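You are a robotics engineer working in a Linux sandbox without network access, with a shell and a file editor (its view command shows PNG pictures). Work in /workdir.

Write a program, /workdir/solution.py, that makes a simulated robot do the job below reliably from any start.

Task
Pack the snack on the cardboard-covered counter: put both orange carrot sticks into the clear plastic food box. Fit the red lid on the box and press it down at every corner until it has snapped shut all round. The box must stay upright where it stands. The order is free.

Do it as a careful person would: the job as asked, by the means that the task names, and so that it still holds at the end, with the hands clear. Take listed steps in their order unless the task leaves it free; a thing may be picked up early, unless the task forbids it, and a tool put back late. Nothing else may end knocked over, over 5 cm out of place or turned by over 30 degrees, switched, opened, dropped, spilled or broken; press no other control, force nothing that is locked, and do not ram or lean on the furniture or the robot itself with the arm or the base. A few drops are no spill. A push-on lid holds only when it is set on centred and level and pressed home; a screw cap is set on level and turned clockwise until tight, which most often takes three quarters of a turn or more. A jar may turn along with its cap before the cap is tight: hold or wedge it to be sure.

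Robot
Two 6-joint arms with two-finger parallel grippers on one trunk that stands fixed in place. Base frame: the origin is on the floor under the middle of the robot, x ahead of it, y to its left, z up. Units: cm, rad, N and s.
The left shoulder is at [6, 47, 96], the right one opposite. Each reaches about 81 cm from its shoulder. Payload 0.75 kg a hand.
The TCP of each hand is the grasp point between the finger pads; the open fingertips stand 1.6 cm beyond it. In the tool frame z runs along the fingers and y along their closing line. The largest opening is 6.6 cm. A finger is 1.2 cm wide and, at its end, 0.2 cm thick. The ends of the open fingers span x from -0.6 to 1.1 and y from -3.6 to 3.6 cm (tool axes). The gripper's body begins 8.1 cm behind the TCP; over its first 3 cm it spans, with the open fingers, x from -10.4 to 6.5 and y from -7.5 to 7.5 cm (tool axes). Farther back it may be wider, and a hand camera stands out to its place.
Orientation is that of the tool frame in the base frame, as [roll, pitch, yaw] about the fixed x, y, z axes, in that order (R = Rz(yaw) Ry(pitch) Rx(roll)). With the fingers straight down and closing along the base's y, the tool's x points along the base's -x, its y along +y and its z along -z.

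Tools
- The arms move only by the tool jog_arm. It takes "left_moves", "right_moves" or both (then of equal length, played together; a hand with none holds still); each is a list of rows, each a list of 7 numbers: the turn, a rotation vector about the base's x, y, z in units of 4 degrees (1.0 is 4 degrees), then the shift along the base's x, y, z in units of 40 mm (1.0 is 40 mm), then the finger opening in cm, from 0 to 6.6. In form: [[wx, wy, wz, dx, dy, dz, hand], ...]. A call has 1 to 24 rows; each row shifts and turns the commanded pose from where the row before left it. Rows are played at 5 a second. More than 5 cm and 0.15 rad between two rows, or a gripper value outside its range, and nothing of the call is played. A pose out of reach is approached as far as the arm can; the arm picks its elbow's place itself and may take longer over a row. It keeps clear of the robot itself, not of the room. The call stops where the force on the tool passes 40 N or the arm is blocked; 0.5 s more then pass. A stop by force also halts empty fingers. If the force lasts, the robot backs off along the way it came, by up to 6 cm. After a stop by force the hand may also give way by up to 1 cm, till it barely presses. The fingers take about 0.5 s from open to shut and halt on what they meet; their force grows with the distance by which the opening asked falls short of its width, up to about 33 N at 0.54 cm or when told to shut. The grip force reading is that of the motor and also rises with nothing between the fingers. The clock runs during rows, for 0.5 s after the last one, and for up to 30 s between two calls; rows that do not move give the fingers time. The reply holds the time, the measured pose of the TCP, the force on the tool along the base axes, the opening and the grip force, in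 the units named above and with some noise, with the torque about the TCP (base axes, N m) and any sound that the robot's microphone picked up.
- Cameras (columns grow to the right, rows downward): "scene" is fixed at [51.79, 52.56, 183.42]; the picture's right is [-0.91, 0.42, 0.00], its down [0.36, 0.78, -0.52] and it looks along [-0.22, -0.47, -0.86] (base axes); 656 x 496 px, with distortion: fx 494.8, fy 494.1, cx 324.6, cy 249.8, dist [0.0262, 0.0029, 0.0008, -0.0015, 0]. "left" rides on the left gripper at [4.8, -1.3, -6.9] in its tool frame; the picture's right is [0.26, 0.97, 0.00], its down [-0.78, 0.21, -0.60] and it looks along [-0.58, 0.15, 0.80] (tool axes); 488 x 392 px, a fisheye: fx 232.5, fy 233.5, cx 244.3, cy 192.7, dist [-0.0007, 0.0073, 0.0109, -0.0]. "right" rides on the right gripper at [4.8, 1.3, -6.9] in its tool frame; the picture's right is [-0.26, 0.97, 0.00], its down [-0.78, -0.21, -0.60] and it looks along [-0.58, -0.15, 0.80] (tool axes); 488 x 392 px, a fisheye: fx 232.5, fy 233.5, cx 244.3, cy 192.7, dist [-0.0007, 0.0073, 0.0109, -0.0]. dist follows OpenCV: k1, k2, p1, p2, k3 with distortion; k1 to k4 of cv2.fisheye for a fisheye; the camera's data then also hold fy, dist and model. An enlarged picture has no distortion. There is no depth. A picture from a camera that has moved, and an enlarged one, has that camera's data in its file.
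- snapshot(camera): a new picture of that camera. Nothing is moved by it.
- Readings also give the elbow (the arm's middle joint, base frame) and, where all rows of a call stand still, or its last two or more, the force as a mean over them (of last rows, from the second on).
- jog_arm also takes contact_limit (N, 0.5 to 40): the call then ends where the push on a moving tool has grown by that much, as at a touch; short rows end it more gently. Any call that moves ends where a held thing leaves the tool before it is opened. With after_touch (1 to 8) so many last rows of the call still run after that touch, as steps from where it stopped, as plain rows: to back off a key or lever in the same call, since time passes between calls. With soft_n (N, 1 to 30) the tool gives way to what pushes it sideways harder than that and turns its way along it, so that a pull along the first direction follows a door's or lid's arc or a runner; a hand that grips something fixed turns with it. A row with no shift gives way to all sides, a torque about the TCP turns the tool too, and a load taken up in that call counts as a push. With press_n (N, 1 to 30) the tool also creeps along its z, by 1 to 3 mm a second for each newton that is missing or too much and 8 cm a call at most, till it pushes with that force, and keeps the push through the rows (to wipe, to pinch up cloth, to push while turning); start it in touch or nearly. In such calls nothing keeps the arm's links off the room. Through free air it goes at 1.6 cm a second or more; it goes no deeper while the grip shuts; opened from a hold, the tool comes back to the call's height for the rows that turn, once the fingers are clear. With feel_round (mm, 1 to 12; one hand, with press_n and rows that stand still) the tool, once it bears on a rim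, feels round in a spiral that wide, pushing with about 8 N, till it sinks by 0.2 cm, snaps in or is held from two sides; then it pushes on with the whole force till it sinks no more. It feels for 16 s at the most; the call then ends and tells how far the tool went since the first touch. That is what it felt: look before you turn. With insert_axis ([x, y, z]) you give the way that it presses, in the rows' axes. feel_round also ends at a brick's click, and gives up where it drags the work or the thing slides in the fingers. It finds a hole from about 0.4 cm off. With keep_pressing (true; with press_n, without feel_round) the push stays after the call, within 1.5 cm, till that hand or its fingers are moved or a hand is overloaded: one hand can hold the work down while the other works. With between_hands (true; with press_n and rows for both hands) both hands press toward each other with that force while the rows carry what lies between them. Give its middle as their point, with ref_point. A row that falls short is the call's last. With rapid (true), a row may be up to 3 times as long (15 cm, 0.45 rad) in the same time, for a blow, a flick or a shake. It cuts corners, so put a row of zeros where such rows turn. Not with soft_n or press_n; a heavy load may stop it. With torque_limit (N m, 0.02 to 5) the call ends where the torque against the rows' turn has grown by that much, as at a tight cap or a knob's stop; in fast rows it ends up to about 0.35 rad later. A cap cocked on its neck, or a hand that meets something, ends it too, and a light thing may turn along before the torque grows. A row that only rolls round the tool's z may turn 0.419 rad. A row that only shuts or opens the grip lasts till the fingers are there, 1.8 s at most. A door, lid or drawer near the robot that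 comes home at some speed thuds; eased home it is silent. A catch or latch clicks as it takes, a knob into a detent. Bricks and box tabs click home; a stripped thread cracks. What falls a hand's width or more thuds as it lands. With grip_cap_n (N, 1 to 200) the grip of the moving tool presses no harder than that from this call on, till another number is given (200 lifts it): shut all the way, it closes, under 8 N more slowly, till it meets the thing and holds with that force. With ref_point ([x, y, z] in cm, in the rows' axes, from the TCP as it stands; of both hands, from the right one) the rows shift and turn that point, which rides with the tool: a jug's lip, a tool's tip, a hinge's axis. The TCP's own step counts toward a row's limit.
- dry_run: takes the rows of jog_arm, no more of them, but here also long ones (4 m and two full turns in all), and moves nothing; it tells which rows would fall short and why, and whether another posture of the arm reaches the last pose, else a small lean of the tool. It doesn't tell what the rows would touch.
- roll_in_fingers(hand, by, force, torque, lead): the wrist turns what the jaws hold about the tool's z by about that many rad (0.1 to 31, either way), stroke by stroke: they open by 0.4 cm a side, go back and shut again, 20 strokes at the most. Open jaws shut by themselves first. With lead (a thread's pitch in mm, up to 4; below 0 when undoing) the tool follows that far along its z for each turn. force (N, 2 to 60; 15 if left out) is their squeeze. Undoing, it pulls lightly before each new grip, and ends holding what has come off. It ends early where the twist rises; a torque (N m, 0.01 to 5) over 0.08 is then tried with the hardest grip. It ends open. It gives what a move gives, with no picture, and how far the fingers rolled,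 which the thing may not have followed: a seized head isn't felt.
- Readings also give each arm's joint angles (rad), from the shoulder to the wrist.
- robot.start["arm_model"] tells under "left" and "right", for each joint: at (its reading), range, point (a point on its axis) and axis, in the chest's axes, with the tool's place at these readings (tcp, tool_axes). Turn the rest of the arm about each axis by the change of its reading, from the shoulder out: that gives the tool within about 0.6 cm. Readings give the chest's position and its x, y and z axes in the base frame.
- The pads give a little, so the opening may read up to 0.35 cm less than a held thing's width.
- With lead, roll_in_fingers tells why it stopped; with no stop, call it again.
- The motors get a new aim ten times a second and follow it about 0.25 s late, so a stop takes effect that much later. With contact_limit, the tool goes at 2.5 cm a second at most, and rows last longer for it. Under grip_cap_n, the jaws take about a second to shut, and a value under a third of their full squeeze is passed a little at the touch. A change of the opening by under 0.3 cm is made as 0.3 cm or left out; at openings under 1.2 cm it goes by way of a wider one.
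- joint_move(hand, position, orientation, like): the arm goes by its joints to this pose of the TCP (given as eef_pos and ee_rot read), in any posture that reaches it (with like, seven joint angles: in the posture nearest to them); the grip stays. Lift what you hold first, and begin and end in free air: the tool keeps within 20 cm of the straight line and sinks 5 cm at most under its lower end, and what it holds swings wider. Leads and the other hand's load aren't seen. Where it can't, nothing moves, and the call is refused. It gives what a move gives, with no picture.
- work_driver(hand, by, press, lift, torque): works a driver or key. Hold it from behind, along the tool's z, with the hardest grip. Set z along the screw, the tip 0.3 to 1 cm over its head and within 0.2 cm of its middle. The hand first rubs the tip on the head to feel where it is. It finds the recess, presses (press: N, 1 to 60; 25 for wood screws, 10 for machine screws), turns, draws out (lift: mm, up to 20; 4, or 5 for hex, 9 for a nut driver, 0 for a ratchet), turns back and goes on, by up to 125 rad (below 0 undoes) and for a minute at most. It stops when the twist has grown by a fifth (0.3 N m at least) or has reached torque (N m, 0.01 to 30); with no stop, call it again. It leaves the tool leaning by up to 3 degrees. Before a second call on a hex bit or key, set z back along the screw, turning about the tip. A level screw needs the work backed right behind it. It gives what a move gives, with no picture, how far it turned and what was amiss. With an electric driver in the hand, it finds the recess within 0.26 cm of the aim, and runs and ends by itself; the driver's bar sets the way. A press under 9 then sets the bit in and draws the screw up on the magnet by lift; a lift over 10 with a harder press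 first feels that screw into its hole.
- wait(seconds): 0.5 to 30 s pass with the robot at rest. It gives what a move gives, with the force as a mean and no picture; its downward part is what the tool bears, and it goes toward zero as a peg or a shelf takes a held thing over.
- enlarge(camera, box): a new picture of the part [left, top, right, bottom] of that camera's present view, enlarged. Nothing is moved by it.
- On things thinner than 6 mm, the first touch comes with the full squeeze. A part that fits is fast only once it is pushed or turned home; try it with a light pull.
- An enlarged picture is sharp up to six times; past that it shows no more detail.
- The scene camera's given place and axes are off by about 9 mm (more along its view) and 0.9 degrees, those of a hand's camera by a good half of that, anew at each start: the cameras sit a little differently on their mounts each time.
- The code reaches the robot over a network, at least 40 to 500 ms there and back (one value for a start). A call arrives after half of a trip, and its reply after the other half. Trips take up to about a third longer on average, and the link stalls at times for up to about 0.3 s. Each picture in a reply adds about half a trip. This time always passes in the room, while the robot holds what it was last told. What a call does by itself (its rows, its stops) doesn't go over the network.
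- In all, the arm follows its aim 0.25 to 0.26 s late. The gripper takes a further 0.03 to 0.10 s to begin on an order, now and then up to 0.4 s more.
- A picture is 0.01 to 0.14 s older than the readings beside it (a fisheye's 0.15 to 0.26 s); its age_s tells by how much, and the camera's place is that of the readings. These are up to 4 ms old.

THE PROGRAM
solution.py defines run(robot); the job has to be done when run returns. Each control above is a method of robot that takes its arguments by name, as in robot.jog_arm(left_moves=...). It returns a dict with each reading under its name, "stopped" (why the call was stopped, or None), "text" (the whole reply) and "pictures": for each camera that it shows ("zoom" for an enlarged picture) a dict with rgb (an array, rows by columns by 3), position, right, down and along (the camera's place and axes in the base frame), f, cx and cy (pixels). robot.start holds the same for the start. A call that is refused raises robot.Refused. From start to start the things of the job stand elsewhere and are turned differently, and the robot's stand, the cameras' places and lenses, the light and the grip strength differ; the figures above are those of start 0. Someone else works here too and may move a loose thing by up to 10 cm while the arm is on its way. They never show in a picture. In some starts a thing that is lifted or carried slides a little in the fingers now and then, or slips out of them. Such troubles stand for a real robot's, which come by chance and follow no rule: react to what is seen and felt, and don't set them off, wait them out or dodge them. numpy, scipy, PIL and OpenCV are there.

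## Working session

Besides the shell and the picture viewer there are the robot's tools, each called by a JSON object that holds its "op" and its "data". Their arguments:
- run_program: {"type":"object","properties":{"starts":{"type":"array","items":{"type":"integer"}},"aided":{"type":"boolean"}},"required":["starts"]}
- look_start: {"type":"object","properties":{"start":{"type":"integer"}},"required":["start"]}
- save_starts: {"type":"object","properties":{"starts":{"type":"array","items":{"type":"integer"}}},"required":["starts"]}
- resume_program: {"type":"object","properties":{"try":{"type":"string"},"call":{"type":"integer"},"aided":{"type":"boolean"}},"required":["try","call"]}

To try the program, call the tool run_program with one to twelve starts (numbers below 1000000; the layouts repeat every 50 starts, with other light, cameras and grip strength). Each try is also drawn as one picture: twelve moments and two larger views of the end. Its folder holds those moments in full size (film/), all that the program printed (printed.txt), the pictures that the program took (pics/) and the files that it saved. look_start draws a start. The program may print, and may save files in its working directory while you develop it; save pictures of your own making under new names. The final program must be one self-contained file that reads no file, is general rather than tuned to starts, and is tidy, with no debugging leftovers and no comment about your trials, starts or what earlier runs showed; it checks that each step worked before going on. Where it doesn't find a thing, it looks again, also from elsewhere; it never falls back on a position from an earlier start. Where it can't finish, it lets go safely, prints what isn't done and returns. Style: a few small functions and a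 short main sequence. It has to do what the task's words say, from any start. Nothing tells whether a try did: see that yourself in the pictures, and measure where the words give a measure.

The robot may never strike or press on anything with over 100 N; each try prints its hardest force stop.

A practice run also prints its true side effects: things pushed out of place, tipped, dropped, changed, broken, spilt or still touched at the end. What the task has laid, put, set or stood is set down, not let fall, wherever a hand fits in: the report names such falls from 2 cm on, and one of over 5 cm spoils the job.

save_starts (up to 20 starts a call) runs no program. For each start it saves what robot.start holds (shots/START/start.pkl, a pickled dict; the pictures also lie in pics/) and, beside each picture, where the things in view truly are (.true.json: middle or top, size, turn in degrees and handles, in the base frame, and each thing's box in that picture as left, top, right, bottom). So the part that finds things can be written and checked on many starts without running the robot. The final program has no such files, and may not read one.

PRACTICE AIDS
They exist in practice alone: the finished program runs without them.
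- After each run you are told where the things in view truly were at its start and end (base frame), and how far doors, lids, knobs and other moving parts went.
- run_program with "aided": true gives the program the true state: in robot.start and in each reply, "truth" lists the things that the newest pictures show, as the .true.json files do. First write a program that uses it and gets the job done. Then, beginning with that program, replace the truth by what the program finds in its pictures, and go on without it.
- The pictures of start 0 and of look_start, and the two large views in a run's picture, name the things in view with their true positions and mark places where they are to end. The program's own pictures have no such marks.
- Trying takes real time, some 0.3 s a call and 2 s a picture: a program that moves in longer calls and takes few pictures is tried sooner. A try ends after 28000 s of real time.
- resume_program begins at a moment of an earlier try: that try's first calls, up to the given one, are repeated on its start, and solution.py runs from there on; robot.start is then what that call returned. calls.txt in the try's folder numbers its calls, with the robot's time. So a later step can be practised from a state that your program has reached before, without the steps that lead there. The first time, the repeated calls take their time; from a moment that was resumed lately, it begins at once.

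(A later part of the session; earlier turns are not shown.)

```bash
cd /workdir; cat src/b_arm.py; cat src/z_spy.py; cat mk.sh; cat build.sh
```

```text
# ---------------------------------------------------------------- arms

DOWN = turn('y', 180)
JOINTS = [0, 1, 3, 4, 5, 6]  # the reading of the third joint is a placeholder
LEVER = np.array([1, 1, 1, 8, 8, 8])  # weighs turns against shifts
BODY = np.vstack([block((-3.5, 3.5), np.linspace(-7.5, 7.5, 9), [-8.1]),  # of the gripper, with its cameras
                  block((4, 6.3), (-2.3, 2.3), (-6.3, -8.2)), block((-10.4, -6.5), (-2.5, 2.5), [-8.1])])
HAND = np.vstack([BODY, *(block((-0.38 * s, 1 + 0.26 * s), (-1.2 - 0.32 * s, 1.2 + 0.32 * s), [TIP - s])
                          for s in np.linspace(0, 6.5, 14))])


class Arm:
    """One arm: its kinematics, its moves and the camera on its hand."""

    def __init__(self, robot, side):
        self.robot, self.side = robot, side
        model, chest = robot.start['arm_model'][side], [0, 0, robot.start['chest position'][2]]
        self.zero, self.limits, axes, points = (np.array(model[k])[JOINTS] for k in ('at', 'range', 'axis', 'point'))
        self.axes, self.points = axes / norm(axes, axis=1, keepdims=True), points + chest
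        self.home = pose(np.add(model['tcp'], chest), Rotation.from_matrix(np.transpose(model['tool_axes'])).as_matrix())
        self.limits[[2, 4], 0] = 0.6, 0.05  # keeps elbow and wrist bent
        self.shoulder = self.points[1]
        self.slack = np.array([0.002, 0.012, 0.006, 0.003, 0.003, 0.003])  # by how much each joint trails
        self.way = np.zeros(6)  # in which direction each joint last moved
        self.skew = np.eye(3)  # turns the hand as read into the hand as its camera finds it
        self.grip, self.snapped = OPEN, False
        self.hull, self.source = HAND, None  # the hand with what it holds, and the tool's pose to put that back
        self.read(robot.start)
        self.mount, self.mount_quality = np.eye(4), 0
        self.calibrate(robot.start['pictures'][side])

    def read(self, reply):
        position, angles = reply[self.side + '_eef_pos'], reply[self.side + '_ee_rot']
        self.reading = pose(position, Rotation.from_euler('xyz', angles).as_matrix())
        self.joints = np.array(reply[self.side + '_joint angles'])[JOINTS]
        self.opening = reply[self.side + '_opening']
        self.resting = reply[self.side + '_force'][2] > 14  # more than the joints' friction explains
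        self.snapped |= 'heard: snap' in reply['text']
        return reply

    def skewed(self, T):
        return pose(T[:3, 3], self.skew @ T[:3, :3])

    @property
    def pose(self):
        return self.skewed(self.reading)

    def forward(self, joints):
        """The tool's pose and its Jacobian."""
        T, axes, points = np.eye(4), [], []
        for axis, point, angle in zip(self.axes, self.points, joints - self.zero):
            axes.append(T[:3, :3] @ axis)
            points.append(apply(T, point))
            R = cv2.Rodrigues(axis * angle)[0]
            T = T @ pose(point - R @ point, R)
        T = T @ self.home
        return T, np.c_[np.cross(axes, T[:3, 3] - points), axes].T

    def solve(self, goal, joints, margin):
        """The joint angles next to the given ones that come nearest to goal, and the miss."""
        goal = pose(goal[:3, 3], self.skew.T @ goal[:3, :3])
        low, high = (self.limits + [margin, -margin]).T
        for _ in range(40):
            T, J = self.forward(joints)
            error, J = difference(T, goal) * LEVER, J * LEVER[:, None]
            for _ in range(2):  # the second time without the joints that run into a limit
                step = np.linalg.solve(J.T @ J + 0.1 * np.eye(6), J.T @ error)
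                J = J * ~((joints <= low) & (step < 0) | (joints >= high) & (step > 0))
            joints = np.clip(joints + step / max(1, 4 * np.abs(step).max()), low, high)
            if norm(step) < 1e-4:
                break
        return joints, norm(error)

    def posture(self, goal, margin=0.15):
        """The usual joint angles for goal, and the miss."""
        found = []
        for roll in (0, 2, -2):
            found.append(self.solve(goal, np.array([self.zero[0], 0, 1.3, 0, 1.3, roll]), margin))
            if found[-1][1] < 0.1:
                break
        return min(found, key=lambda entry: entry[1])

    def trace(self, joints, poses, stride, margin=0.05):
        """Joint angles and miss at each point of the straight ways from pose to pose."""
        path = [self.solve(poses[0], joints, -0.5)]
        for start, goal in zip(poses, poses[1:]):
            route = difference(start, goal)
            count = int(max(norm(route[:3]), 25 * norm(route[3:])) / stride) + 1
            for k in range(1, count + 1):
                path.append(self.solve(moved(start, route * k / count), path[-1][0], margin))
        return zip(*path)

    def follows(self, poses):
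        """Whether the tool can go straight from pose to pose."""
        joints, miss = self.posture(poses[0])
        return miss < 0.1 and max(list(self.trace(joints, poses, 4, 0.15))[1]) < 0.3

    def distance(self, T):
        return norm(T[:2, 3] - self.shoulder[:2])

    def stretch(self, goal):
        """Distance from the shoulder to the wrist at that pose."""
        return norm((goal @ shift(z=-20))[:3, 3] - self.shoulder)

    def play(self, steps, **options):
        """Play steps (shift, turn) of the commanded pose, split to fit the limits of a row."""
        rows = []
        for step in steps:
            count = int(max(norm(step[:3]) / 4.8, norm(step[3:]) / 0.145)) + 1
            rows += [[*np.degrees(step[3:]) / 4 / count, *step[:3] / 4 / count, self.grip]] * count
        for i in range(0, len(rows), 24):
            moves = {self.side + '_moves': np.array(rows[i:i + 24]).tolist()}
            stopped = self.read(self.robot.jog_arm(**moves, **options))['stopped']
            if stopped:
                self.way = np.zeros(6)
                raise Trouble(f'the {self.side} arm was stopped: {stopped}')

    def go(self, *goals, stride=3.0):
        """Move straight through goals, leading each joint by its slack; how far each falls short."""
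        path, _ = self.trace(self.joints, [self.pose, *goals], stride)
        aims = [path[0] + self.way * self.slack]
        for here, there in zip(path, path[1:]):
            self.way = np.where(np.abs(there - here) > 4e-4, np.sign(there - here), self.way)
            aims += [q + self.way * self.slack for q in ([here, there] if len(aims) == 1 else [there])]
        aims = [self.forward(q)[0] for q in aims]
        self.play([difference(a, b) for a, b in zip(aims, aims[1:])])
        return (path[-1] - self.solve(self.pose, self.joints, -0.5)[0]) * self.way

    def settle(self, goal, within=0.1, stride=1.2, corrections=3):
        """Go to goal and correct until the readings show it, learning the joints' slack."""
        self.go(goal, stride=stride)
        for _ in range(corrections):
            if self.resting or norm(difference(self.pose, goal) * [1, 1, 1, 10, 10, 10]) < within:
                break
            self.slack = np.clip(self.slack + 0.4 * self.go(goal), 0.001, 0.024)

    def lifted(self, T):
        """The tool's pose, raised if need be until the hand and what it holds are above the things."""
        return raised(T, max(0, RIM + 3.5 - apply(T, self.hull)[:, 2].min()))

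    def travel(self, goal, grip=None):
        """Rise above the things, cross over (by the joints if a straight way fails) and come down on goal."""
        if self.lifted(self.pose)[2, 3] > self.pose[2, 3] + 0.5:
            self.go(self.lifted(self.pose))
        self.grip = self.grip if grip is None else grip
        route, last = [self.lifted(goal)], self.posture(self.lifted(goal), 0.05)[0]
        path, misses = self.trace(self.joints, [self.pose, *route], 4)
        if max(misses) > 1.5 or np.abs(path[-1] - last).max() > 0.3:
            steps = np.linspace(path[0], last, int(np.abs(last - path[0]).max() / 0.11) + 2)
            route = [self.lifted(self.skewed(self.forward(q)[0])) for q in steps[1:]]
        self.go(*route, goal, stride=4)

    def fingers(self, opening):
        self.grip = opening
        self.play([np.zeros(6)] * 3)

    def park(self):
        rest = shift(20, self.shoulder[1], 114) @ turn('y', -15) @ DOWN
        if apart(self.pose, rest) > 4:
            self.travel(rest, OPEN)

    def leaning(self, target, lean, bearing=None):
        """The tool at target, pointing down and away from the shoulder (or along bearing)."""
        x, y, _ = target - self.shoulder
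        bearing = np.degrees(np.arctan2(y, x)) if bearing is None else bearing
        return shift(*target) @ turn('ZY', (bearing, -lean)) @ DOWN

    def tipped(self, T, offset):
        """T, tipped outward about its origin until the arm is long enough for T @ offset."""
        axis = np.cross(T[:3, 3] - self.shoulder, [0, 0, 1])
        poses = [moved(T, np.r_[0, 0, 0, angle * axis / norm(axis)]) for angle in np.arange(0, 1.2, 0.04)]
        return next((T for T in poses if self.stretch(T @ offset) < 57.8), poses[-1])

    def face(self, T, distance, grip=None):
        """Go to where the camera sees T's origin past the fingers, with the tool turned much like T."""
        side = np.sign(self.shoulder[1])
        back = pose(-np.array([4.8, -1.3 * side, -6.9]) - distance * np.array([-0.36, 0.1 * side, 0.93]))
        self.travel(self.tipped(T, back) @ back, grip)

    def calibrate(self, picture):
        """Find how the camera sits on the hand from the open fingers in its picture."""
        tool, quality = fit(View(picture), FINGERS, self.reading, 1.2, (0.5, 0.5, 0.7, 0.4, 0.4, 0.4))
        if quality >= self.mount_quality:
            self.mount, self.mount_quality = inv(tool) @ self.reading, quality

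    def look(self):
        self.read(self.robot.wait(seconds=0.5))
        picture = self.robot.snapshot(camera=self.side)['pictures'][self.side]
        if self.mount_quality < 0.5 and self.opening > OPEN - 0.1:
            self.calibrate(picture)
        return View(picture, self.pose @ self.mount @ inv(self.reading))

    def locate(self, shape, guess, wanted=lambda T: True):
        """Find a thing around guess. Box and lid stand level on the counter, so they show how the hand is skewed."""
        for T, merit in sightings(self.look(), shape, guess[:2, 3], (13, 13)):
            if merit > (0.45 if shape is BOX else 0.35) and wanted(T):
                break
        else:
            raise Trouble(f'the {self.side} camera does not find the {shape.name}')
        T = T if T[:2, 0] @ guess[:2, 0] > 0 else T @ turn('z', 180)
        if shape is CARROT:
            return level(T)
        in_hand, skew = inv(self.pose) @ T, level(T)[:3, :3] @ T[:3, :3].T @ self.skew
        if slope(skew) < 13 and (shape is BOX or T[2, 3] < RIM - 1.5):
            self.skew = skew
        elif shape is BOX:
            raise Trouble('the box does not seem to stand level')
        return self.pose @ in_hand

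    def examine(self, shape, guess, wanted=lambda T: True):
        """Look at a thing from close by, and again if it was not in the middle of the picture."""
        for _ in range(3):
            self.face(self.leaning(guess[:3, 3], -10), 25, OPEN)
            before, guess = guess, self.locate(shape, guess, wanted)
            if apart(before, guess) < 5:
                break
        return guess

    def close_in(self, shape, T, tools, doubt=(1, 1, 1, 3, 3, 3)):
        """Go through tool poses given in a thing's frame, measuring the thing anew at each but the last."""
        reach, least = (0.75, 0.3) if shape is BOX else (3, 0.4)
        for tool in tools[:-1]:
            self.settle(T @ tool, within=0.3, stride=2)
            T, quality = fit(self.look(), shape, T, reach, doubt)
            print('  close', shape.name, six(T), '%.2f' % quality, tshort(shape.name))
            if quality < least:
                raise Trouble(f'the {shape.name} is no longer where it was')
            reach, doubt = 0.6, np.multiply(doubt, 0.45)
        self.settle(T @ tools[-1])
        return T

    def approach(self, shape, T, hold, gaps):
        """Bring the opened fingers to a thing along their own direction."""
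        self.travel(T @ hold @ shift(z=-gaps[0]), 3.2)
        self.close_in(shape, T, [hold @ shift(z=-gap) for gap in gaps], (1, 1, 0.5, 2, 2, 3) if shape is CARROT else (1, 1, 1, 3, 3, 3))

    def press(self, force):
        """Sink straight down until the hand, or what it holds, bears with that force."""
        self.play([np.zeros(6)] * 12, press_n=force, insert_axis=[0, 0, -1])

    def take(self, shape, hold):
        """Grip the thing between the fingers and lift it."""
        self.hull, self.source = np.vstack([HAND, apply(inv(hold), np.vstack(shape.parts))]), self.pose
        self.fingers(0)
        print('  gripped', self.opening, self.pose[2, 3], tshort(shape.name))
        self.go(raised(self.pose, 4), stride=1.5)
        self.check_grip(shape)

    def check_grip(self, shape):
        if abs(self.opening - (1.93 if shape is LID else 1.12)) > 0.25:
            raise Trouble(f'the {shape.name} is not held properly')

    def let_go(self, opening):
        self.hull, self.source = HAND, None
        self.fingers(opening)

    def release(self, opening):
        """Open the fingers and draw them back without lifting what lies between them."""
        self.let_go(opening)
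        self.go(raised(self.pose @ shift(z=-2), -0.4), self.pose @ shift(z=-5), stride=1)

    def put_back(self):
        """Set down what the hand holds where it came from."""
        if apart(self.pose, self.source) > 1.5:
            self.travel(raised(self.source, 1.5))
        self.settle(raised(self.source, 1.5))
        self.press(2)
        self.release(3.6)

    def watch(self, box):
        """Aim the camera at the box from the side; a function that takes enlarged pictures in the box's frame."""
        self.face(self.leaning(box[:3, 3], 27, -85 * np.sign(self.shoulder[1])), 31, OPEN)
        box = self.locate(BOX, box)
        view = self.look()
        corners = view.pixels(apply(box, block((-10.5, 10.5), (-6.5, 6.5), (-6, 6))))
        frame = np.clip([corners.min(0), corners.max(0)], 0, view.rgb.shape[1::-1]).astype(int).ravel().tolist()

        def zoom(origin):
            picture = self.robot.enlarge(camera=self.side, box=frame)['pictures']['zoom']
            return View(picture, inv(origin) @ view.correction)

        box, quality = fit(zoom(np.eye(4)), BOX, box, 0.8)
        print('  watch', six(box), '%.2f' % quality)
        if quality < 0.5:
            raise Trouble(f'the {self.side} camera does not see the box clearly')
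        return lambda: zoom(box)


# ---- development harness
import pickle, sys, re, traceback, time
np.set_printoptions(precision=2, suppress=True, linewidth=220)
LOG = []
def six(T): return np.r_[T[:3, 3], Rotation.from_matrix(T[:3, :3]).as_euler('xyz', degrees=True)]
class Spy:
    def __init__(s, robot): s.robot = robot; s.start = robot.start; s.Refused = robot.Refused; s.last = robot.start; s.n = 0; s.t = 0; s.seen = {}; LOG.append(('call', 'start', {}, robot.start)); global SPY; SPY = s
    def __getattr__(s, name):
        def call(**k):
            r = getattr(s.robot, name)(**k); s.n += 1; s.last = r; s.t = r.get('t', s.t); LOG.append(('call', name, k, r))
            extra = [l for l in r['text'].split('\n') if l and not re.match(r'(t:|left|right|chest|stops so|picture|truth)', l)]
            if extra and name not in ('snapshot', 'enlarge'): print('   >>', s.n, r['t'], extra)
            return r
        return call
def truth(name):
    return [x for x in SPY.last.get('truth', []) if x['name'] == name]
def tpose(t, shape): return shift(*t['centre'][:2], t['centre'][2] + t['size'][2] / 2) @ turn('z', t['yaw'])
def tshort(name): return [(*t['centre'], t['yaw'], t['tilt']) for t in truth({'box': 'food box'}.get(name, name))]
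def true_on():
    b, l = truth('food box'), truth('lid')
    if not b or not l: return ''
    p = apply(inv(shift(*b[0]['centre'][:2], RIM) @ turn('z', b[0]['yaw'])), np.add(l[0]['centre'], [0, 0, .9]))
    return 'true %s %g tilt %g' % (p, (l[0]['yaw'] - b[0]['yaw'] + 90) % 180 - 90, l[0]['tilt'])
_fit = fit
def fit(view, shape, guess, reach, doubt=(3, 3, 3, 10, 10, 10)):
    T, q = _fit(view, shape, guess, reach, doubt)
    LOG.append(('fit', shape.colour, dict(pictures=[view.picture], poses=[view.pose.copy()], guess=guess, reach=reach, doubt=doubt, n=SPY.n, truth=SPY.last.get('truth')), (T, q)))
    return T, q
_run = run
def run(robot):
    out = sys.stdout; sys.stdout = open('out.txt', 'w')
    try: _run(Spy(robot))
    except Exception: traceback.print_exc(file=sys.stdout); print('CRASH', file=out)
    finally:
        pickle.dump(LOG, open('log.pkl', 'wb')); sys.stdout.close(); sys.stdout = out
        print(''.join(l for l in open('out.txt') if l.startswith('!')), end='')
MODE = 'all'
if MODE == 'lid':
    def _pack(self): self.witness, self.box = self.find(BOX); return True
    def _shut(self):
        arm = self.call(self.lid); lid = arm.examine(LID, self.lid)
        for force in (12, 20):
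            if not arm.snapped: lid = press(arm, lid, 0, 0, force)
        print('! snapped', arm.snapped, true_on())
        if not arm.snapped: self.lid = None; raise Trouble('the lid does not snap')
    Job.pack_stick = _pack; Job.shut_lid = _shut
# mk.sh exp RUN
(cat src/a_vision.py src/b_arm.py src/c_task.py src/z_spy.py; echo "RUN = '$2'"; cat dev/$1.py) > solution.py
cd /workdir; cat src/a_vision.py src/b_arm.py src/c_task.py src/z_spy.py > solution.py; python3 -c "import solution"
```

```bash
cd /workdir; cat src/a_vision.py
```

```text
"""Pack two carrot sticks into the clear box, set the red lid on it and press it shut.

Poses are 4x4 matrices in the base frame (cm). A thing's frame lies in the middle of its
top, x along its length. Things are found by templates and measured by fitting outlines.
"""
from collections import namedtuple
from itertools import product

import cv2
import numpy as np
from numpy.linalg import inv, norm
from scipy.optimize import least_squares
from scipy.spatial.transform import Rotation

COUNTER = 91.5  # height of the counter
RIM = COUNTER + 6.1  # top of the box
SEATED = 0.8  # top of the lid above the rim when it sits on the box
TIP = 1.57  # fingertips beyond the TCP
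OPEN = 6.6
CELL = 0.2  # grid of the plan views


class Trouble(Exception):
    """A step that did not work."""


# ---------------------------------------------------------------- geometry

def pose(position=(0, 0, 0), rotation=np.eye(3)):
    T = np.eye(4)
    T[:3, :3], T[:3, 3] = rotation, position
    return T


def shift(x=0, y=0, z=0):
    return pose((x, y, z))


def turn(axes, degrees):
    return pose(rotation=Rotation.from_euler(axes, degrees, degrees=True).as_matrix())


def twist(v):
    return pose(v[:3], cv2.Rodrigues(np.array(v[3:], float))[0])


def apply(T, points):
    return points @ T[:3, :3].T + T[:3, 3]


def difference(A, B):
    """Shift and rotation vector that lead from pose A to pose B, in base axes."""
    return np.r_[B[:3, 3] - A[:3, 3], cv2.Rodrigues(B[:3, :3] @ A[:3, :3].T)[0].ravel()]


def moved(T, v):
    """Pose T shifted and turned about its own origin by v, given in base axes."""
    return pose(T[:3, 3] + v[:3], twist(v)[:3, :3] @ T[:3, :3])


def raised(T, height):
    return shift(z=height) @ T


def apart(A, B):
    """Distance between two poses, seen from above."""
    return norm(A[:2, 3] - B[:2, 3])


def heading(T):
    return np.degrees(np.arctan2(T[1, 0], T[0, 0]))


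def slope(T):
    return np.degrees(np.arccos(min(1, T[2, 2])))


def level(T):
    return shift(*T[:3, 3]) @ turn('z', heading(T))


def outside(points, half_length, half_width, radius):
    """Signed distance from a rounded rectangle, seen from above."""
    q = np.abs(points[..., :2]) - [half_length - radius, half_width - radius]
    return norm(np.maximum(q, 0), axis=-1) + np.minimum(q.max(-1), 0) - radius


def ring(half_length, half_width, radius, z):
    a = np.linspace(0, np.pi / 2, 6)
    corner = np.c_[half_length + radius * (np.cos(a) - 1), half_width + radius * (np.sin(a) - 1), 0 * a + z]
    return np.vstack([corner * [x, y, 1] for x in (1, -1) for y in (1, -1)])


def block(xs, ys, zs):
    return np.array(list(product(xs, ys, zs)), float)


# parts: convex point sets; colour: the picture channel that is high inside; blur: how far off
# its edge may be seen; size: half length, half width and corner radius; tops: heights to try
Shape = namedtuple('Shape', 'name parts colour contrast blur size tops')
FLAP = block((8.3, 8.52), (-2.48, 2.48), (-0.66, -2.75))
FINGER = np.vstack([block((0, 0.98), (3.28, 3.33), [TIP]), block((-0.6, 1.68), (3.28, 4.4), [-1.5])])
CAP = np.vstack([ring(8.5 - d, 4.89 - d, 2.98 - d, z) for d, z in ((0.52, 0), (0.21, -0.11), (0, -0.35), (0, -1.8))])
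FLANGE = np.vstack([ring(8.1, 4.47, 2.5, 0), ring(8.1, 4.47, 2.5, -0.35)])
TUB = np.vstack([ring(7.72, 4.09, 2.12, -0.35), ring(7.19, 3.56, 2.12, -5.65), ring(6.89, 3.26, 1.82, -6.1)])
STICK = np.vstack([ring(5 - d, 0.585 - d, 0.3 - d, -0.55 + z * s)
                   for d, z in ((0.29, 0.54), (0.09, 0.45), (0, 0.24)) for s in (1, -1)])
LID = Shape('lid', [CAP, FLAP, FLAP * [-1, 1, 1]], 'red', 0.6, 0.1, (8.5, 4.89, 2.98), [COUNTER + 2.7, RIM + SEATED])
BOX = Shape('box', [FLANGE, TUB], 'pale', 0.06, 0.1, (8.1, 4.47, 2.5), RIM + np.array([0, 1, -1, 2, -2]))
CARROT = Shape('carrot stick', [STICK], 'orange', 0.3, 0.35, (5, 0.7, 0.2), [COUNTER + 1.1])
FINGERS = Shape('fingers', [FINGER, FINGER * [1, -1, 1]], 'dark', 0.3, 0.1, None, None)


# ---------------------------------------------------------------- pictures

class View:
    """A picture with its camera's pose and the colour channels that tell things apart."""

    def __init__(self, picture, correction=np.eye(4)):
        self.picture, self.correction = picture, correction
        axes = np.c_[picture['right'], picture['down'], picture['along']]
        self.pose = correction @ pose(picture['position'], Rotation.from_matrix(axes).as_matrix())
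        self.rgb = cv2.GaussianBlur(picture['rgb'].astype(np.float32), (0, 0), 0.8)
        r, g, b = self.rgb.transpose(2, 0, 1) + 8
        self.colour = dict(pale=b / r, dark=1 - np.tanh((r / 110) ** 2),
                           red=np.tanh((np.minimum(r - 3 * g + 2 * b, 2 * (r - g)) - 8) / r / 0.3),
                           orange=np.clip(np.minimum(0.56 * r - b, 2 * (g - b) - 0.15 * r) / r / 0.2, 0, 1))
        opaque = (self.colour['red'] > 0.3) | (self.colour['orange'] > 0.3) | (r < 60)
        self.colour['pale'][cv2.dilate(np.uint8(opaque), np.ones((5, 5))) > 0] = np.nan

    def pixels(self, points):
        x, y, z = apply(inv(self.pose), points).T
        p, k = self.picture, self.picture.get('dist', np.zeros(5))
        if p.get('model') == 'fisheye':
            t = np.arctan2(np.hypot(x, y), z)
            m = t * np.polyval([*k[3::-1], 1], t * t) / (np.hypot(x, y) + 1e-9)
        else:
            z = np.maximum(z, 1e-3)
            m = np.polyval([k[1], k[0], 1], (x * x + y * y) / (z * z)) / z
        return np.c_[p['cx'] + p['f'] * x * m, p['cy'] + p.get('fy', p['f']) * y * m]

    def scale(self, point):
        """Pixels per cm at that point."""
        return self.picture['f'] / norm(point - self.pose[:3, 3])

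    def plan(self, colour, centre, half):
        """A channel laid onto the level plane through centre, and the places of its cells."""
        xs, ys = (c + np.arange(-h, h, CELL) for c, h in zip(centre, half))
        grid = np.stack(np.broadcast_arrays(xs[None], ys[:, None], centre[2]), -1)
        image = cv2.GaussianBlur(self.colour[colour], (0, 0), 0.4 * CELL * self.scale(centre))
        return sample(image, self.pixels(grid.reshape(-1, 3)).reshape(len(ys), -1, 2)), grid


def sample(image, pixels):
    u, v = np.moveaxis(pixels, -1, 0).astype(np.float32)
    return cv2.remap(image, u, v, cv2.INTER_LINEAR, borderValue=(np.nan,) * 3)


def directions(image, floor):
    """Directions of an image's slopes, with and without sign; slopes under floor fade out."""
    dy, dx = np.nan_to_num(np.gradient(image))
    dx, dy = (dx, dy) / np.sqrt(dx * dx + dy * dy + floor * floor)
    return [dx, dy, dx * dx - dy * dy, 2 * dx * dy]


def search(view, shape, centre, half):
    """The best (pose, score) matches of a level shape's border, with its top within half of centre."""
    below, band = {'pale': (0.15, 0.25), 'red': (0.8, 1.5), 'orange': (0.5, 0.7)}[shape.colour]
    n, headings = 52, np.arange(0, 180, 4)
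    image, grid = view.plan(shape.colour, np.subtract(centre, [0, 0, below]), np.add(half, n * CELL))
    layers = directions(image, 0.004) if shape is BOX else [np.nan_to_num(image)]
    cells = CELL * block(range(-n, n + 1), range(-n, n + 1), [0])[:, [1, 0, 2]]
    scores = []
    for angle in headings:
        d = outside(apply(turn('z', -angle), cells), *shape.size).reshape(2 * n + 1, -1)
        inner, outer = (d < 0) & (d > -band), (d > 0) & (d < band)
        if shape is BOX:
            kernels = [k * (inner | outer) / (inner | outer).sum() / 2 for k in directions(-d, 1e-6)]
        else:
            kernels = [inner / inner.sum() - outer / outer.sum()]
        scores.append(sum(cv2.filter2D(a, -1, k) for a, k in zip(layers, kernels))[n:-n, n:-n])
    scores, grid, found = np.array(scores), grid[n:-n, n:-n], []
    for _ in range(4 if shape is CARROT or max(half) > 20 else 2):
        k, j, i = np.unravel_index(scores.argmax(), scores.shape)
        T = shift(*grid[j, i, :2], centre[2]) @ turn('z', headings[k])
        found.append((T, scores[k, j, i]))
        scores[:, outside(apply(inv(T), grid), *((5.5, 1.1, 1) if shape is CARROT else [max(half) / 15] * 3)) < 0] = -1
    return found


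def outline(shape, T, whole_flange=False):
    """Points and directions on the silhouette, in the shape's frame; T is its pose in the camera."""
    def flat(points):
        p = apply(T, points)
        return np.float32(1000 * p[:, :2] / np.maximum(p[:, 2:], 0.5))

    hulls = [part[cv2.convexHull(flat(part), returnPoints=False)[:, 0]] for part in shape.parts]
    points, ways = [], []
    for i, hull in enumerate(hulls):
        sides = np.roll(hull, -1, 0) - hull
        ends = np.r_[0, np.cumsum(norm(sides, axis=1))]
        along = np.arange(0, ends[-1], 0.25)
        k = np.searchsorted(ends, along, 'right') - 1
        d = sides[k] / np.diff(ends)[k, None]
        p = hull[k] + d * (along - ends[k])[:, None]
        covers = [flat(h) for h in hulls[:i] + ([] if whole_flange else hulls[i + 1:])]
        seen = [all(cv2.pointPolygonTest(c, uv, False) < 0 for c in covers) for uv in flat(p).tolist()]
        points.append(p[seen])
        ways.append(d[seen])
    return np.vstack(points), np.vstack(ways)


def edges(view, shape, T, reach):
    """For each outline point: the picture's edge within reach (cm), its normal, its weight, and if it is in view."""
    points, ways = outline(shape, inv(view.pose) @ T, shape is BOX and reach < 0.25)
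    at = view.pixels(apply(T, points))
    tangent = view.pixels(apply(T, points + 0.01 * ways)) - at
    tangent /= norm(tangent, axis=1, keepdims=True) + 1e-12
    normal = tangent[:, ::-1] * [1, -1]
    scale = view.scale(T[:3, 3])
    span = int(max(2, reach * scale))
    offsets = np.arange(-span - 3, span + 4)

    def across(image):
        return np.mean([sample(image, (at + a * tangent)[:, None] + offsets[:, None] * normal[:, None])
                        for a in (-1.5, 0, 1.5)], 0)

    colour = across(view.colour[shape.colour])
    drop = np.nan_to_num(colour[:, 1:-5] - colour[:, 5:-1]) / shape.contrast
    if shape.colour == 'pale':
        steep = np.nan_to_num(colour[:, 1:-3] - colour[:, 3:-1])
    else:
        rgb = across(view.rgb)
        steep = np.nan_to_num(norm(rgb[:, 1:-3] - rgb[:, 3:-1], axis=2))
        drop = np.minimum(drop, 1.3) * np.clip(1 - 1.5 * np.nan_to_num(colour[:, 6:]), 0, 1)
    a, b, c = steep[:, :-2], steep[:, 1:-1], steep[:, 2:]
    weight = np.minimum(drop, 1) * ((drop > 0.15) & (b >= a) & (b > c) & (b > 0))
    merit = weight * np.abs(b) ** 0.15 * np.exp(-0.5 * (offsets[3:-3] / span) ** 2)
    best = np.arange(len(at)), merit.argmax(1)
    offset = (offsets[3:-3] + 0.5 * (a - c) / np.minimum(a - 2 * b + c, -1e-9))[best] * (weight[best] > 0)
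    return points, at + normal * offset[:, None], normal / scale, weight[best], ~np.isnan(colour).any(1)


def agreement(view, shape, T, beyond=(0, 0)):
    """How much of the outline (or of its part beyond that x and y) lies on edges in the picture, 0 to 1."""
    points, at, normal, weight, in_view = edges(view, shape, T, 1.2 * shape.blur)
    near = np.abs(((view.pixels(apply(T, points)) - at) * normal).sum(1)) < shape.blur
    part = (np.abs(points[:, :2]) >= beyond).all(1)
    return np.sum(weight * near * part) / np.sqrt(part.sum() * max(np.sum(in_view * part), 0.4 * part.sum()) + 1)


def descend(view, shape, rough, guess, reach, doubt):
    """Fit an outline from coarse to fine, at first with the rough shape."""
    def misfit(T):
        return ((view.pixels(apply(T, points)) - at) * normal).sum(1)

    T, stiffness = guess, 1 / np.r_[doubt[:3], np.radians(doubt[3:])] ** 2
    for span in np.geomspace(reach, 1.2 * shape.blur, 9)[np.r_[0, 0, 0:9]]:
        points, at, normal, weight, _ = edges(view, shape if span < 0.25 else rough, T, span)
        for tolerance in np.maximum(shape.blur / 2, span * 0.7 ** np.arange(1, 5)):
            r = misfit(T)
            J = np.array([misfit(T @ twist(d)) - r for d in 1e-4 * np.eye(6)]) / 1e-4
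            W = J * weight / (1 + (r / tolerance) ** 2) / shape.blur ** 2
            pull = W @ r + stiffness * difference(np.eye(4), inv(guess) @ T)
            T = T @ twist(-np.linalg.solve(W @ J.T + np.diag(stiffness), pull))
    return T, agreement(view, shape, T)


def fit(view, shape, guess, reach, doubt=(3, 3, 3, 10, 10, 10)):
    """The pose whose outline matches the picture, and the quality of the match (0 to 1).

    reach: how far off the guess's outline may be (cm); doubt: its spread (cm, degrees).
    The box is clear and shows several outlines, so its flange is also tried by itself.
    """
    starts = [BOX, BOX._replace(parts=[FLANGE])] if shape is BOX else [shape]
    return max((descend(view, shape, rough, guess, reach, doubt) for rough in starts), key=lambda result: result[1])


def sightings(view, shape, middle, half):
    """The likely (pose, merit) of a shape within half of middle, the best first."""
    found, distinct = [], []
    for top in shape.tops[:2 if max(half) > 20 else None]:
        for guess, score in search(view, shape, np.r_[middle, top], half):
            if score > 0.2:
                T, quality = fit(view, shape, guess, 1.2, (2, 2, 2, 6, 6, 6))
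                if shape is BOX:  # its round corners tell it from pale slabs
                    quality = min(quality, 2 * agreement(view, shape, T, (6.25, 2.6)))
                found.append((quality * min(1, score * (2 if shape is BOX else 1.25)) / (1 + (slope(T) / 20) ** 2), T, quality, score))
    for merit, T, quality, score in sorted(found, key=lambda entry: -entry[0]):
        if all(apart(T, other) > 3 for other, _ in distinct):
            distinct.append((T, merit))
            if half[0] < 20: print('    sight', shape.name, T[:3, 3].round(1), 'm %.2f q %.2f s %.2f' % (merit, quality, score))
    return distinct
```

```bash
cd /workdir; cat dev/exp_base.py; cat dev/exp_corner.py; tail -50 solution.py | head -20; ls runs | tail -30
```

```text
def resume(robot):
    first = pickle.load(open('/workdir/runs/%s/log.pkl' % RUN, 'rb'))[0][3]
    robot.start = first
    job = Job(robot)
    r = robot.wait(seconds=0.5)
    for a in job.arms: a.read(r)
    t = [x for x in r['truth'] if x['name'] == 'food box'][0]
    job.box = shift(*t['centre'][:2], RIM) @ turn('z', t['yaw'])
    return job

def resume(robot):
    first = pickle.load(open('/workdir/runs/%s/log.pkl' % RUN, 'rb'))[0][3]
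    robot.start = first
    job = Job(robot)
    r = robot.wait(seconds=0.5)
    for a in job.arms: a.read(r)
    t = [x for x in r['truth'] if x['name'] == 'food box'][0]
    job.box = shift(*t['centre'][:2], RIM) @ turn('z', t['yaw'])
    return job
def _run(robot):
    job = resume(robot); arm = job.call(job.box)
    lid = arm.examine(LID, raised(job.box, SEATED))
    for cx, cy, slant, force in ((4.6, 1.4, 0, 12), (5.2, 1.8, .3, 12), (5.2, 1.8, 0, 8), (5.6, 2.2, .5, 12), (5.2, 1.8, 0, 12)):
        out = []
        for x, y in ((1, 1), (-1, -1), (1, -1), (-1, 1)):
            tip = shift(-1, 0, -TIP); p = np.array([x * cx, y * cy, 0]); inward = -lid[:3, :3] @ p / norm(p)
            tool = arm.tipped(arm.leaning(apply(lid, p) - 0.6 * slant * inward, 15), tip) @ tip
            arm.travel(raised(tool, 5), 0)
            lid = arm.close_in(LID, lid, [raised(inv(lid) @ tool, height) for height in (5, 0.6)])
            b0 = truth('food box')[0]
            arm.play([np.zeros(6)] * 12, press_n=force, insert_axis=(inward * slant + [0, 0, -1]).tolist())
            b1 = truth('food box')[0]
            arm.go(raised(arm.pose, 5), stride=1.5)
            b2 = truth('food box')[0]
            out.append('r%.0f t%d z%.1f d%.1f' % (arm.distance(tool) - arm.distance(lid), b1['tilt'], b1['centre'][2] - 94.5, norm(np.subtract(b2['centre'], b0['centre']))))
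        print('!', cx, cy, slant, force, *out, sep=' | ')
def fit(view, shape, guess, reach, doubt=(3, 3, 3, 10, 10, 10)):
    T, q = _fit(view, shape, guess, reach, doubt)
    LOG.append(('fit', shape.colour, dict(pictures=[view.picture], poses=[view.pose.copy()], guess=guess, reach=reach, doubt=doubt, n=SPY.n, truth=SPY.last.get('truth')), (T, q)))
    return T, q
_run = run
def run(robot):
    out = sys.stdout; sys.stdout = open('out.txt', 'w')
    try: _run(Spy(robot))
    except Exception: traceback.print_exc(file=sys.stdout); print('CRASH', file=out)
    finally:
        pickle.dump(LOG, open('log.pkl', 'wb')); sys.stdout.close(); sys.stdout = out
        print(''.join(l for l in open('out.txt') if l.startswith('!')), end='')
MODE = 'all'
if MODE == 'lid':
    def _pack(self): self.witness, self.box = self.find(BOX); return True
    def _shut(self):
        arm = self.call(self.lid); lid = arm.examine(LID, self.lid)
        for force in (12, 20):
            if not arm.snapped: lid = press(arm, lid, 0, 0, force)
        print('! snapped', arm.snapped, true_on())
021_start9
022_start1
023_start1
024_start8
025_start0
025_start1
025_start16
025_start20
025_start27
025_start33
025_start8
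025_start9
026_start52
026_start53
026_start54
026_start56
026_start57
026_start60
026_start61
026_start62
026_start63
026_start64
029_start53
029_start57
029_start60
029_start61
029_start62
029_start63
029_start65
029_start67
```

{"op": "resume_program", "data": {"try": "029_start61", "call": 168, "aided": true}}

```text
start 61: the program ran to its end; ended at 647 s after 241 calls; force stops 0; side effects: none; picture: runs/030_start61/film.png
truly, at the start (base frame, cm): carrot stick middle [44.3, 31.7, 92.0], turned 17.0 degrees; food box middle [40.2, -0.8, 94.5], turned 89.0 degrees; carrot stick middle [43.8, 24.2, 92.0], turned 40.0 degrees; countertop sample middle [43.0, -63.5, 94.5], turned -90.0 degrees; countertop sample middle [43.0, -63.6, 92.5], turned -92.0 degrees; lid middle [36.0, -22.0, 93.3], turned -90.0 degrees; battery pack middle [56.9, 6.0, 94.1], turned -90.0 degrees; countertop sample middle [43.1, -76.1, 94.5], turned -90.0 degrees; countertop sample middle [43.1, -76.2, 92.5], turned -87.0 degrees; outer right hinge screw middle [59.7, 18.6, 94.6], slid to 0.0 (shut 0.0, open 1.2); inner right hinge screw middle [59.7, 23.4, 94.6], slid to 0.0 (shut 0.0, open 1.2); right door hinge middle [61.8, 21.0, 93.8], slid to -0.0 (shut 0.0, open 0.8); quartz offcut middle [67.0, -54.0, 92.5], turned -87.0 degrees
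truly, at the end (base frame, cm): carrot stick middle [38.8, 2.1, 92.5], turned -93.0 degrees; food box middle [39.4, 2.3, 94.5], turned 91.0 degrees; carrot stick middle [40.2, 1.7, 92.4], turned 86.0 degrees; lid middle [39.4, 2.3, 97.4], turned -89.0 degrees; battery pack middle [56.9, 6.0, 94.1], turned -90.0 degrees; cordless driver trigger middle [68.1, 3.2, 94.1], slid to -0.0 (shut 0.0, open 0.8); outer right hinge screw middle [59.7, 18.6, 94.6], slid to 0.0 (shut 0.0, open 1.2); cordless driver middle [67.2, 4.3, 94.1], turned -90.0 degrees; right door hinge middle [61.8, 21.0, 93.8], slid to -0.0 (shut 0.0, open 0.8); inner right hinge screw middle [59.7, 23.4, 94.6], slid to 0.0 (shut 0.0, open 1.2); driver bit middle [72.5, -4.1, 94.1], turned to -0.0 degrees (shut 0.0, open 360.0); countertop sample middle [43.0, -63.5, 94.5], turned -90.0 degrees; countertop sample middle [43.0, -63.6, 92.5], turned -92.0 degrees; quartz offcut middle [67.0, -30.0, 92.5], turned -93.0 degrees; countertop sample middle [43.1, -76.1, 94.5], turned -90.0 degrees; countertop sample middle [43.1, -76.2, 92.5], turned -87.0 degrees
truly, parts that move: outer right hinge screw slides from 0 (shut) to 12 (open) mm: 0 at the start, 0 to 0 on the way, 0 at the end; inner right hinge screw slides from 0 (shut) to 12 (open) mm: 0 at the start, 0 to 0 on the way, 0 at the end; right door hinge slides from 0 (shut) to 8 (open) mm: -0 at the start, -0 to -0 on the way, -0 at the end; outer left hinge screw slides from 0 (shut) to 12 (open) mm: 0 at the start, 0 to 0 on the way, 0 at the end; inner left hinge screw slides from 0 (shut) to 12 (open) mm: 0 at the start, 0 to 0 on the way, 0 at the end; cordless driver trigger slides from 0 (shut) to 8 (open) mm: -0 at the start, -0 to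 -0 on the way, -0 at the end; driver bit turns from 0 (shut) to 360 (open) degrees: -0 at the start, -0 to -0 on the way, -0 at the end; left door hinge slides from 0 (shut) to 8 (open) mm: -0 at the start, -0 to -0 on the way, -0 at the end
! | 4.6 | 1.4 | 0 | 12 | r-4 t0 z0.0 d0.1 | r5 t0 z0.0 d0.0 | r-2 t0 z0.0 d0.1 | r3 t0 z0.0 d0.0
! | 5.2 | 1.8 | 0.3 | 12 | r-4 t0 z0.0 d0.5 | r5 t0 z0.0 d0.9 | r-1 t0 z0.0 d0.2 | r3 t0 z0.0 d0.9
! | 5.2 | 1.8 | 0 | 8 | r-4 t0 z0.0 d0.0 | r5 t0 z0.0 d0.1 | r-2 t0 z0.0 d0.1 | r3 t0 z0.0 d0.1
! | 5.6 | 2.2 | 0.5 | 12 | r-5 t0 z0.0 d0.9 | r5 t0 z0.0 d1.4 | r-1 t0 z0.0 d0.8 | r3 t0 z0.0 d1.4
! | 5.2 | 1.8 | 0 | 12 | r-4 t0 z0.0 d0.4 | r6 t0 z0.1 d0.0 | r-2 t0 z0.0 d0.1 | r3 t0 z0.1 d0.1
```

```bash
cd /workdir; cat dev/exp_press.py; grep -h -o "heard[^']*" runs/*/out.txt | sort | uniq -c; grep -h "heard" runs/0[01]*/printed.txt | cut -c1-200 | head -20
```

```text
def _run(robot):
    import glob, os
    now = robot.start
    for f in glob.glob('/workdir/runs/02*/log.pkl'):
        pass
    first = pickle.load(open('/workdir/runs/%s/log.pkl' % RUN, 'rb'))[0][3]
    robot.start = first
    job = Job(robot)
    r = robot.wait(seconds=0.5)
    for a in job.arms: a.read(r)
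    job.arms[0].park()
    arm = job.arms[1]
    t = [x for x in first['truth'] if x['name'] == 'food box'][0]
    lid = arm.examine(LID, shift(*t['centre'][:2], RIM + 1) @ turn('z', t['yaw']))
    print('! lid', six(lid), true_on())
    lid = press(arm, lid, 0, 0, 8); print('! after centre', true_on(), arm.snapped, tshort('food box'))
    if not arm.snapped:
        tip = shift(-1, 0, -TIP)
        tool = arm.tipped(arm.leaning(apply(lid, np.array([0, 0, 0])), 15), tip) @ tip
        arm.settle(raised(tool, 0.4))
        r = arm.read(robot.jog_arm(right_moves=[[0, 0, 0, 0, 0, 0, 0]] * 12, press_n=12, insert_axis=[0, 0, -1], feel_round=6))
        print('! after feel', true_on(), arm.snapped, tshort('food box'), r['stopped'], r['text'][-400:].replace('\n', ' / ') if 0 else '')
        arm.go(raised(arm.pose, 5), stride=1.5); print('! lifted', true_on())
     33 heard: snap
   >> 69.1 ['heard: snap']
```

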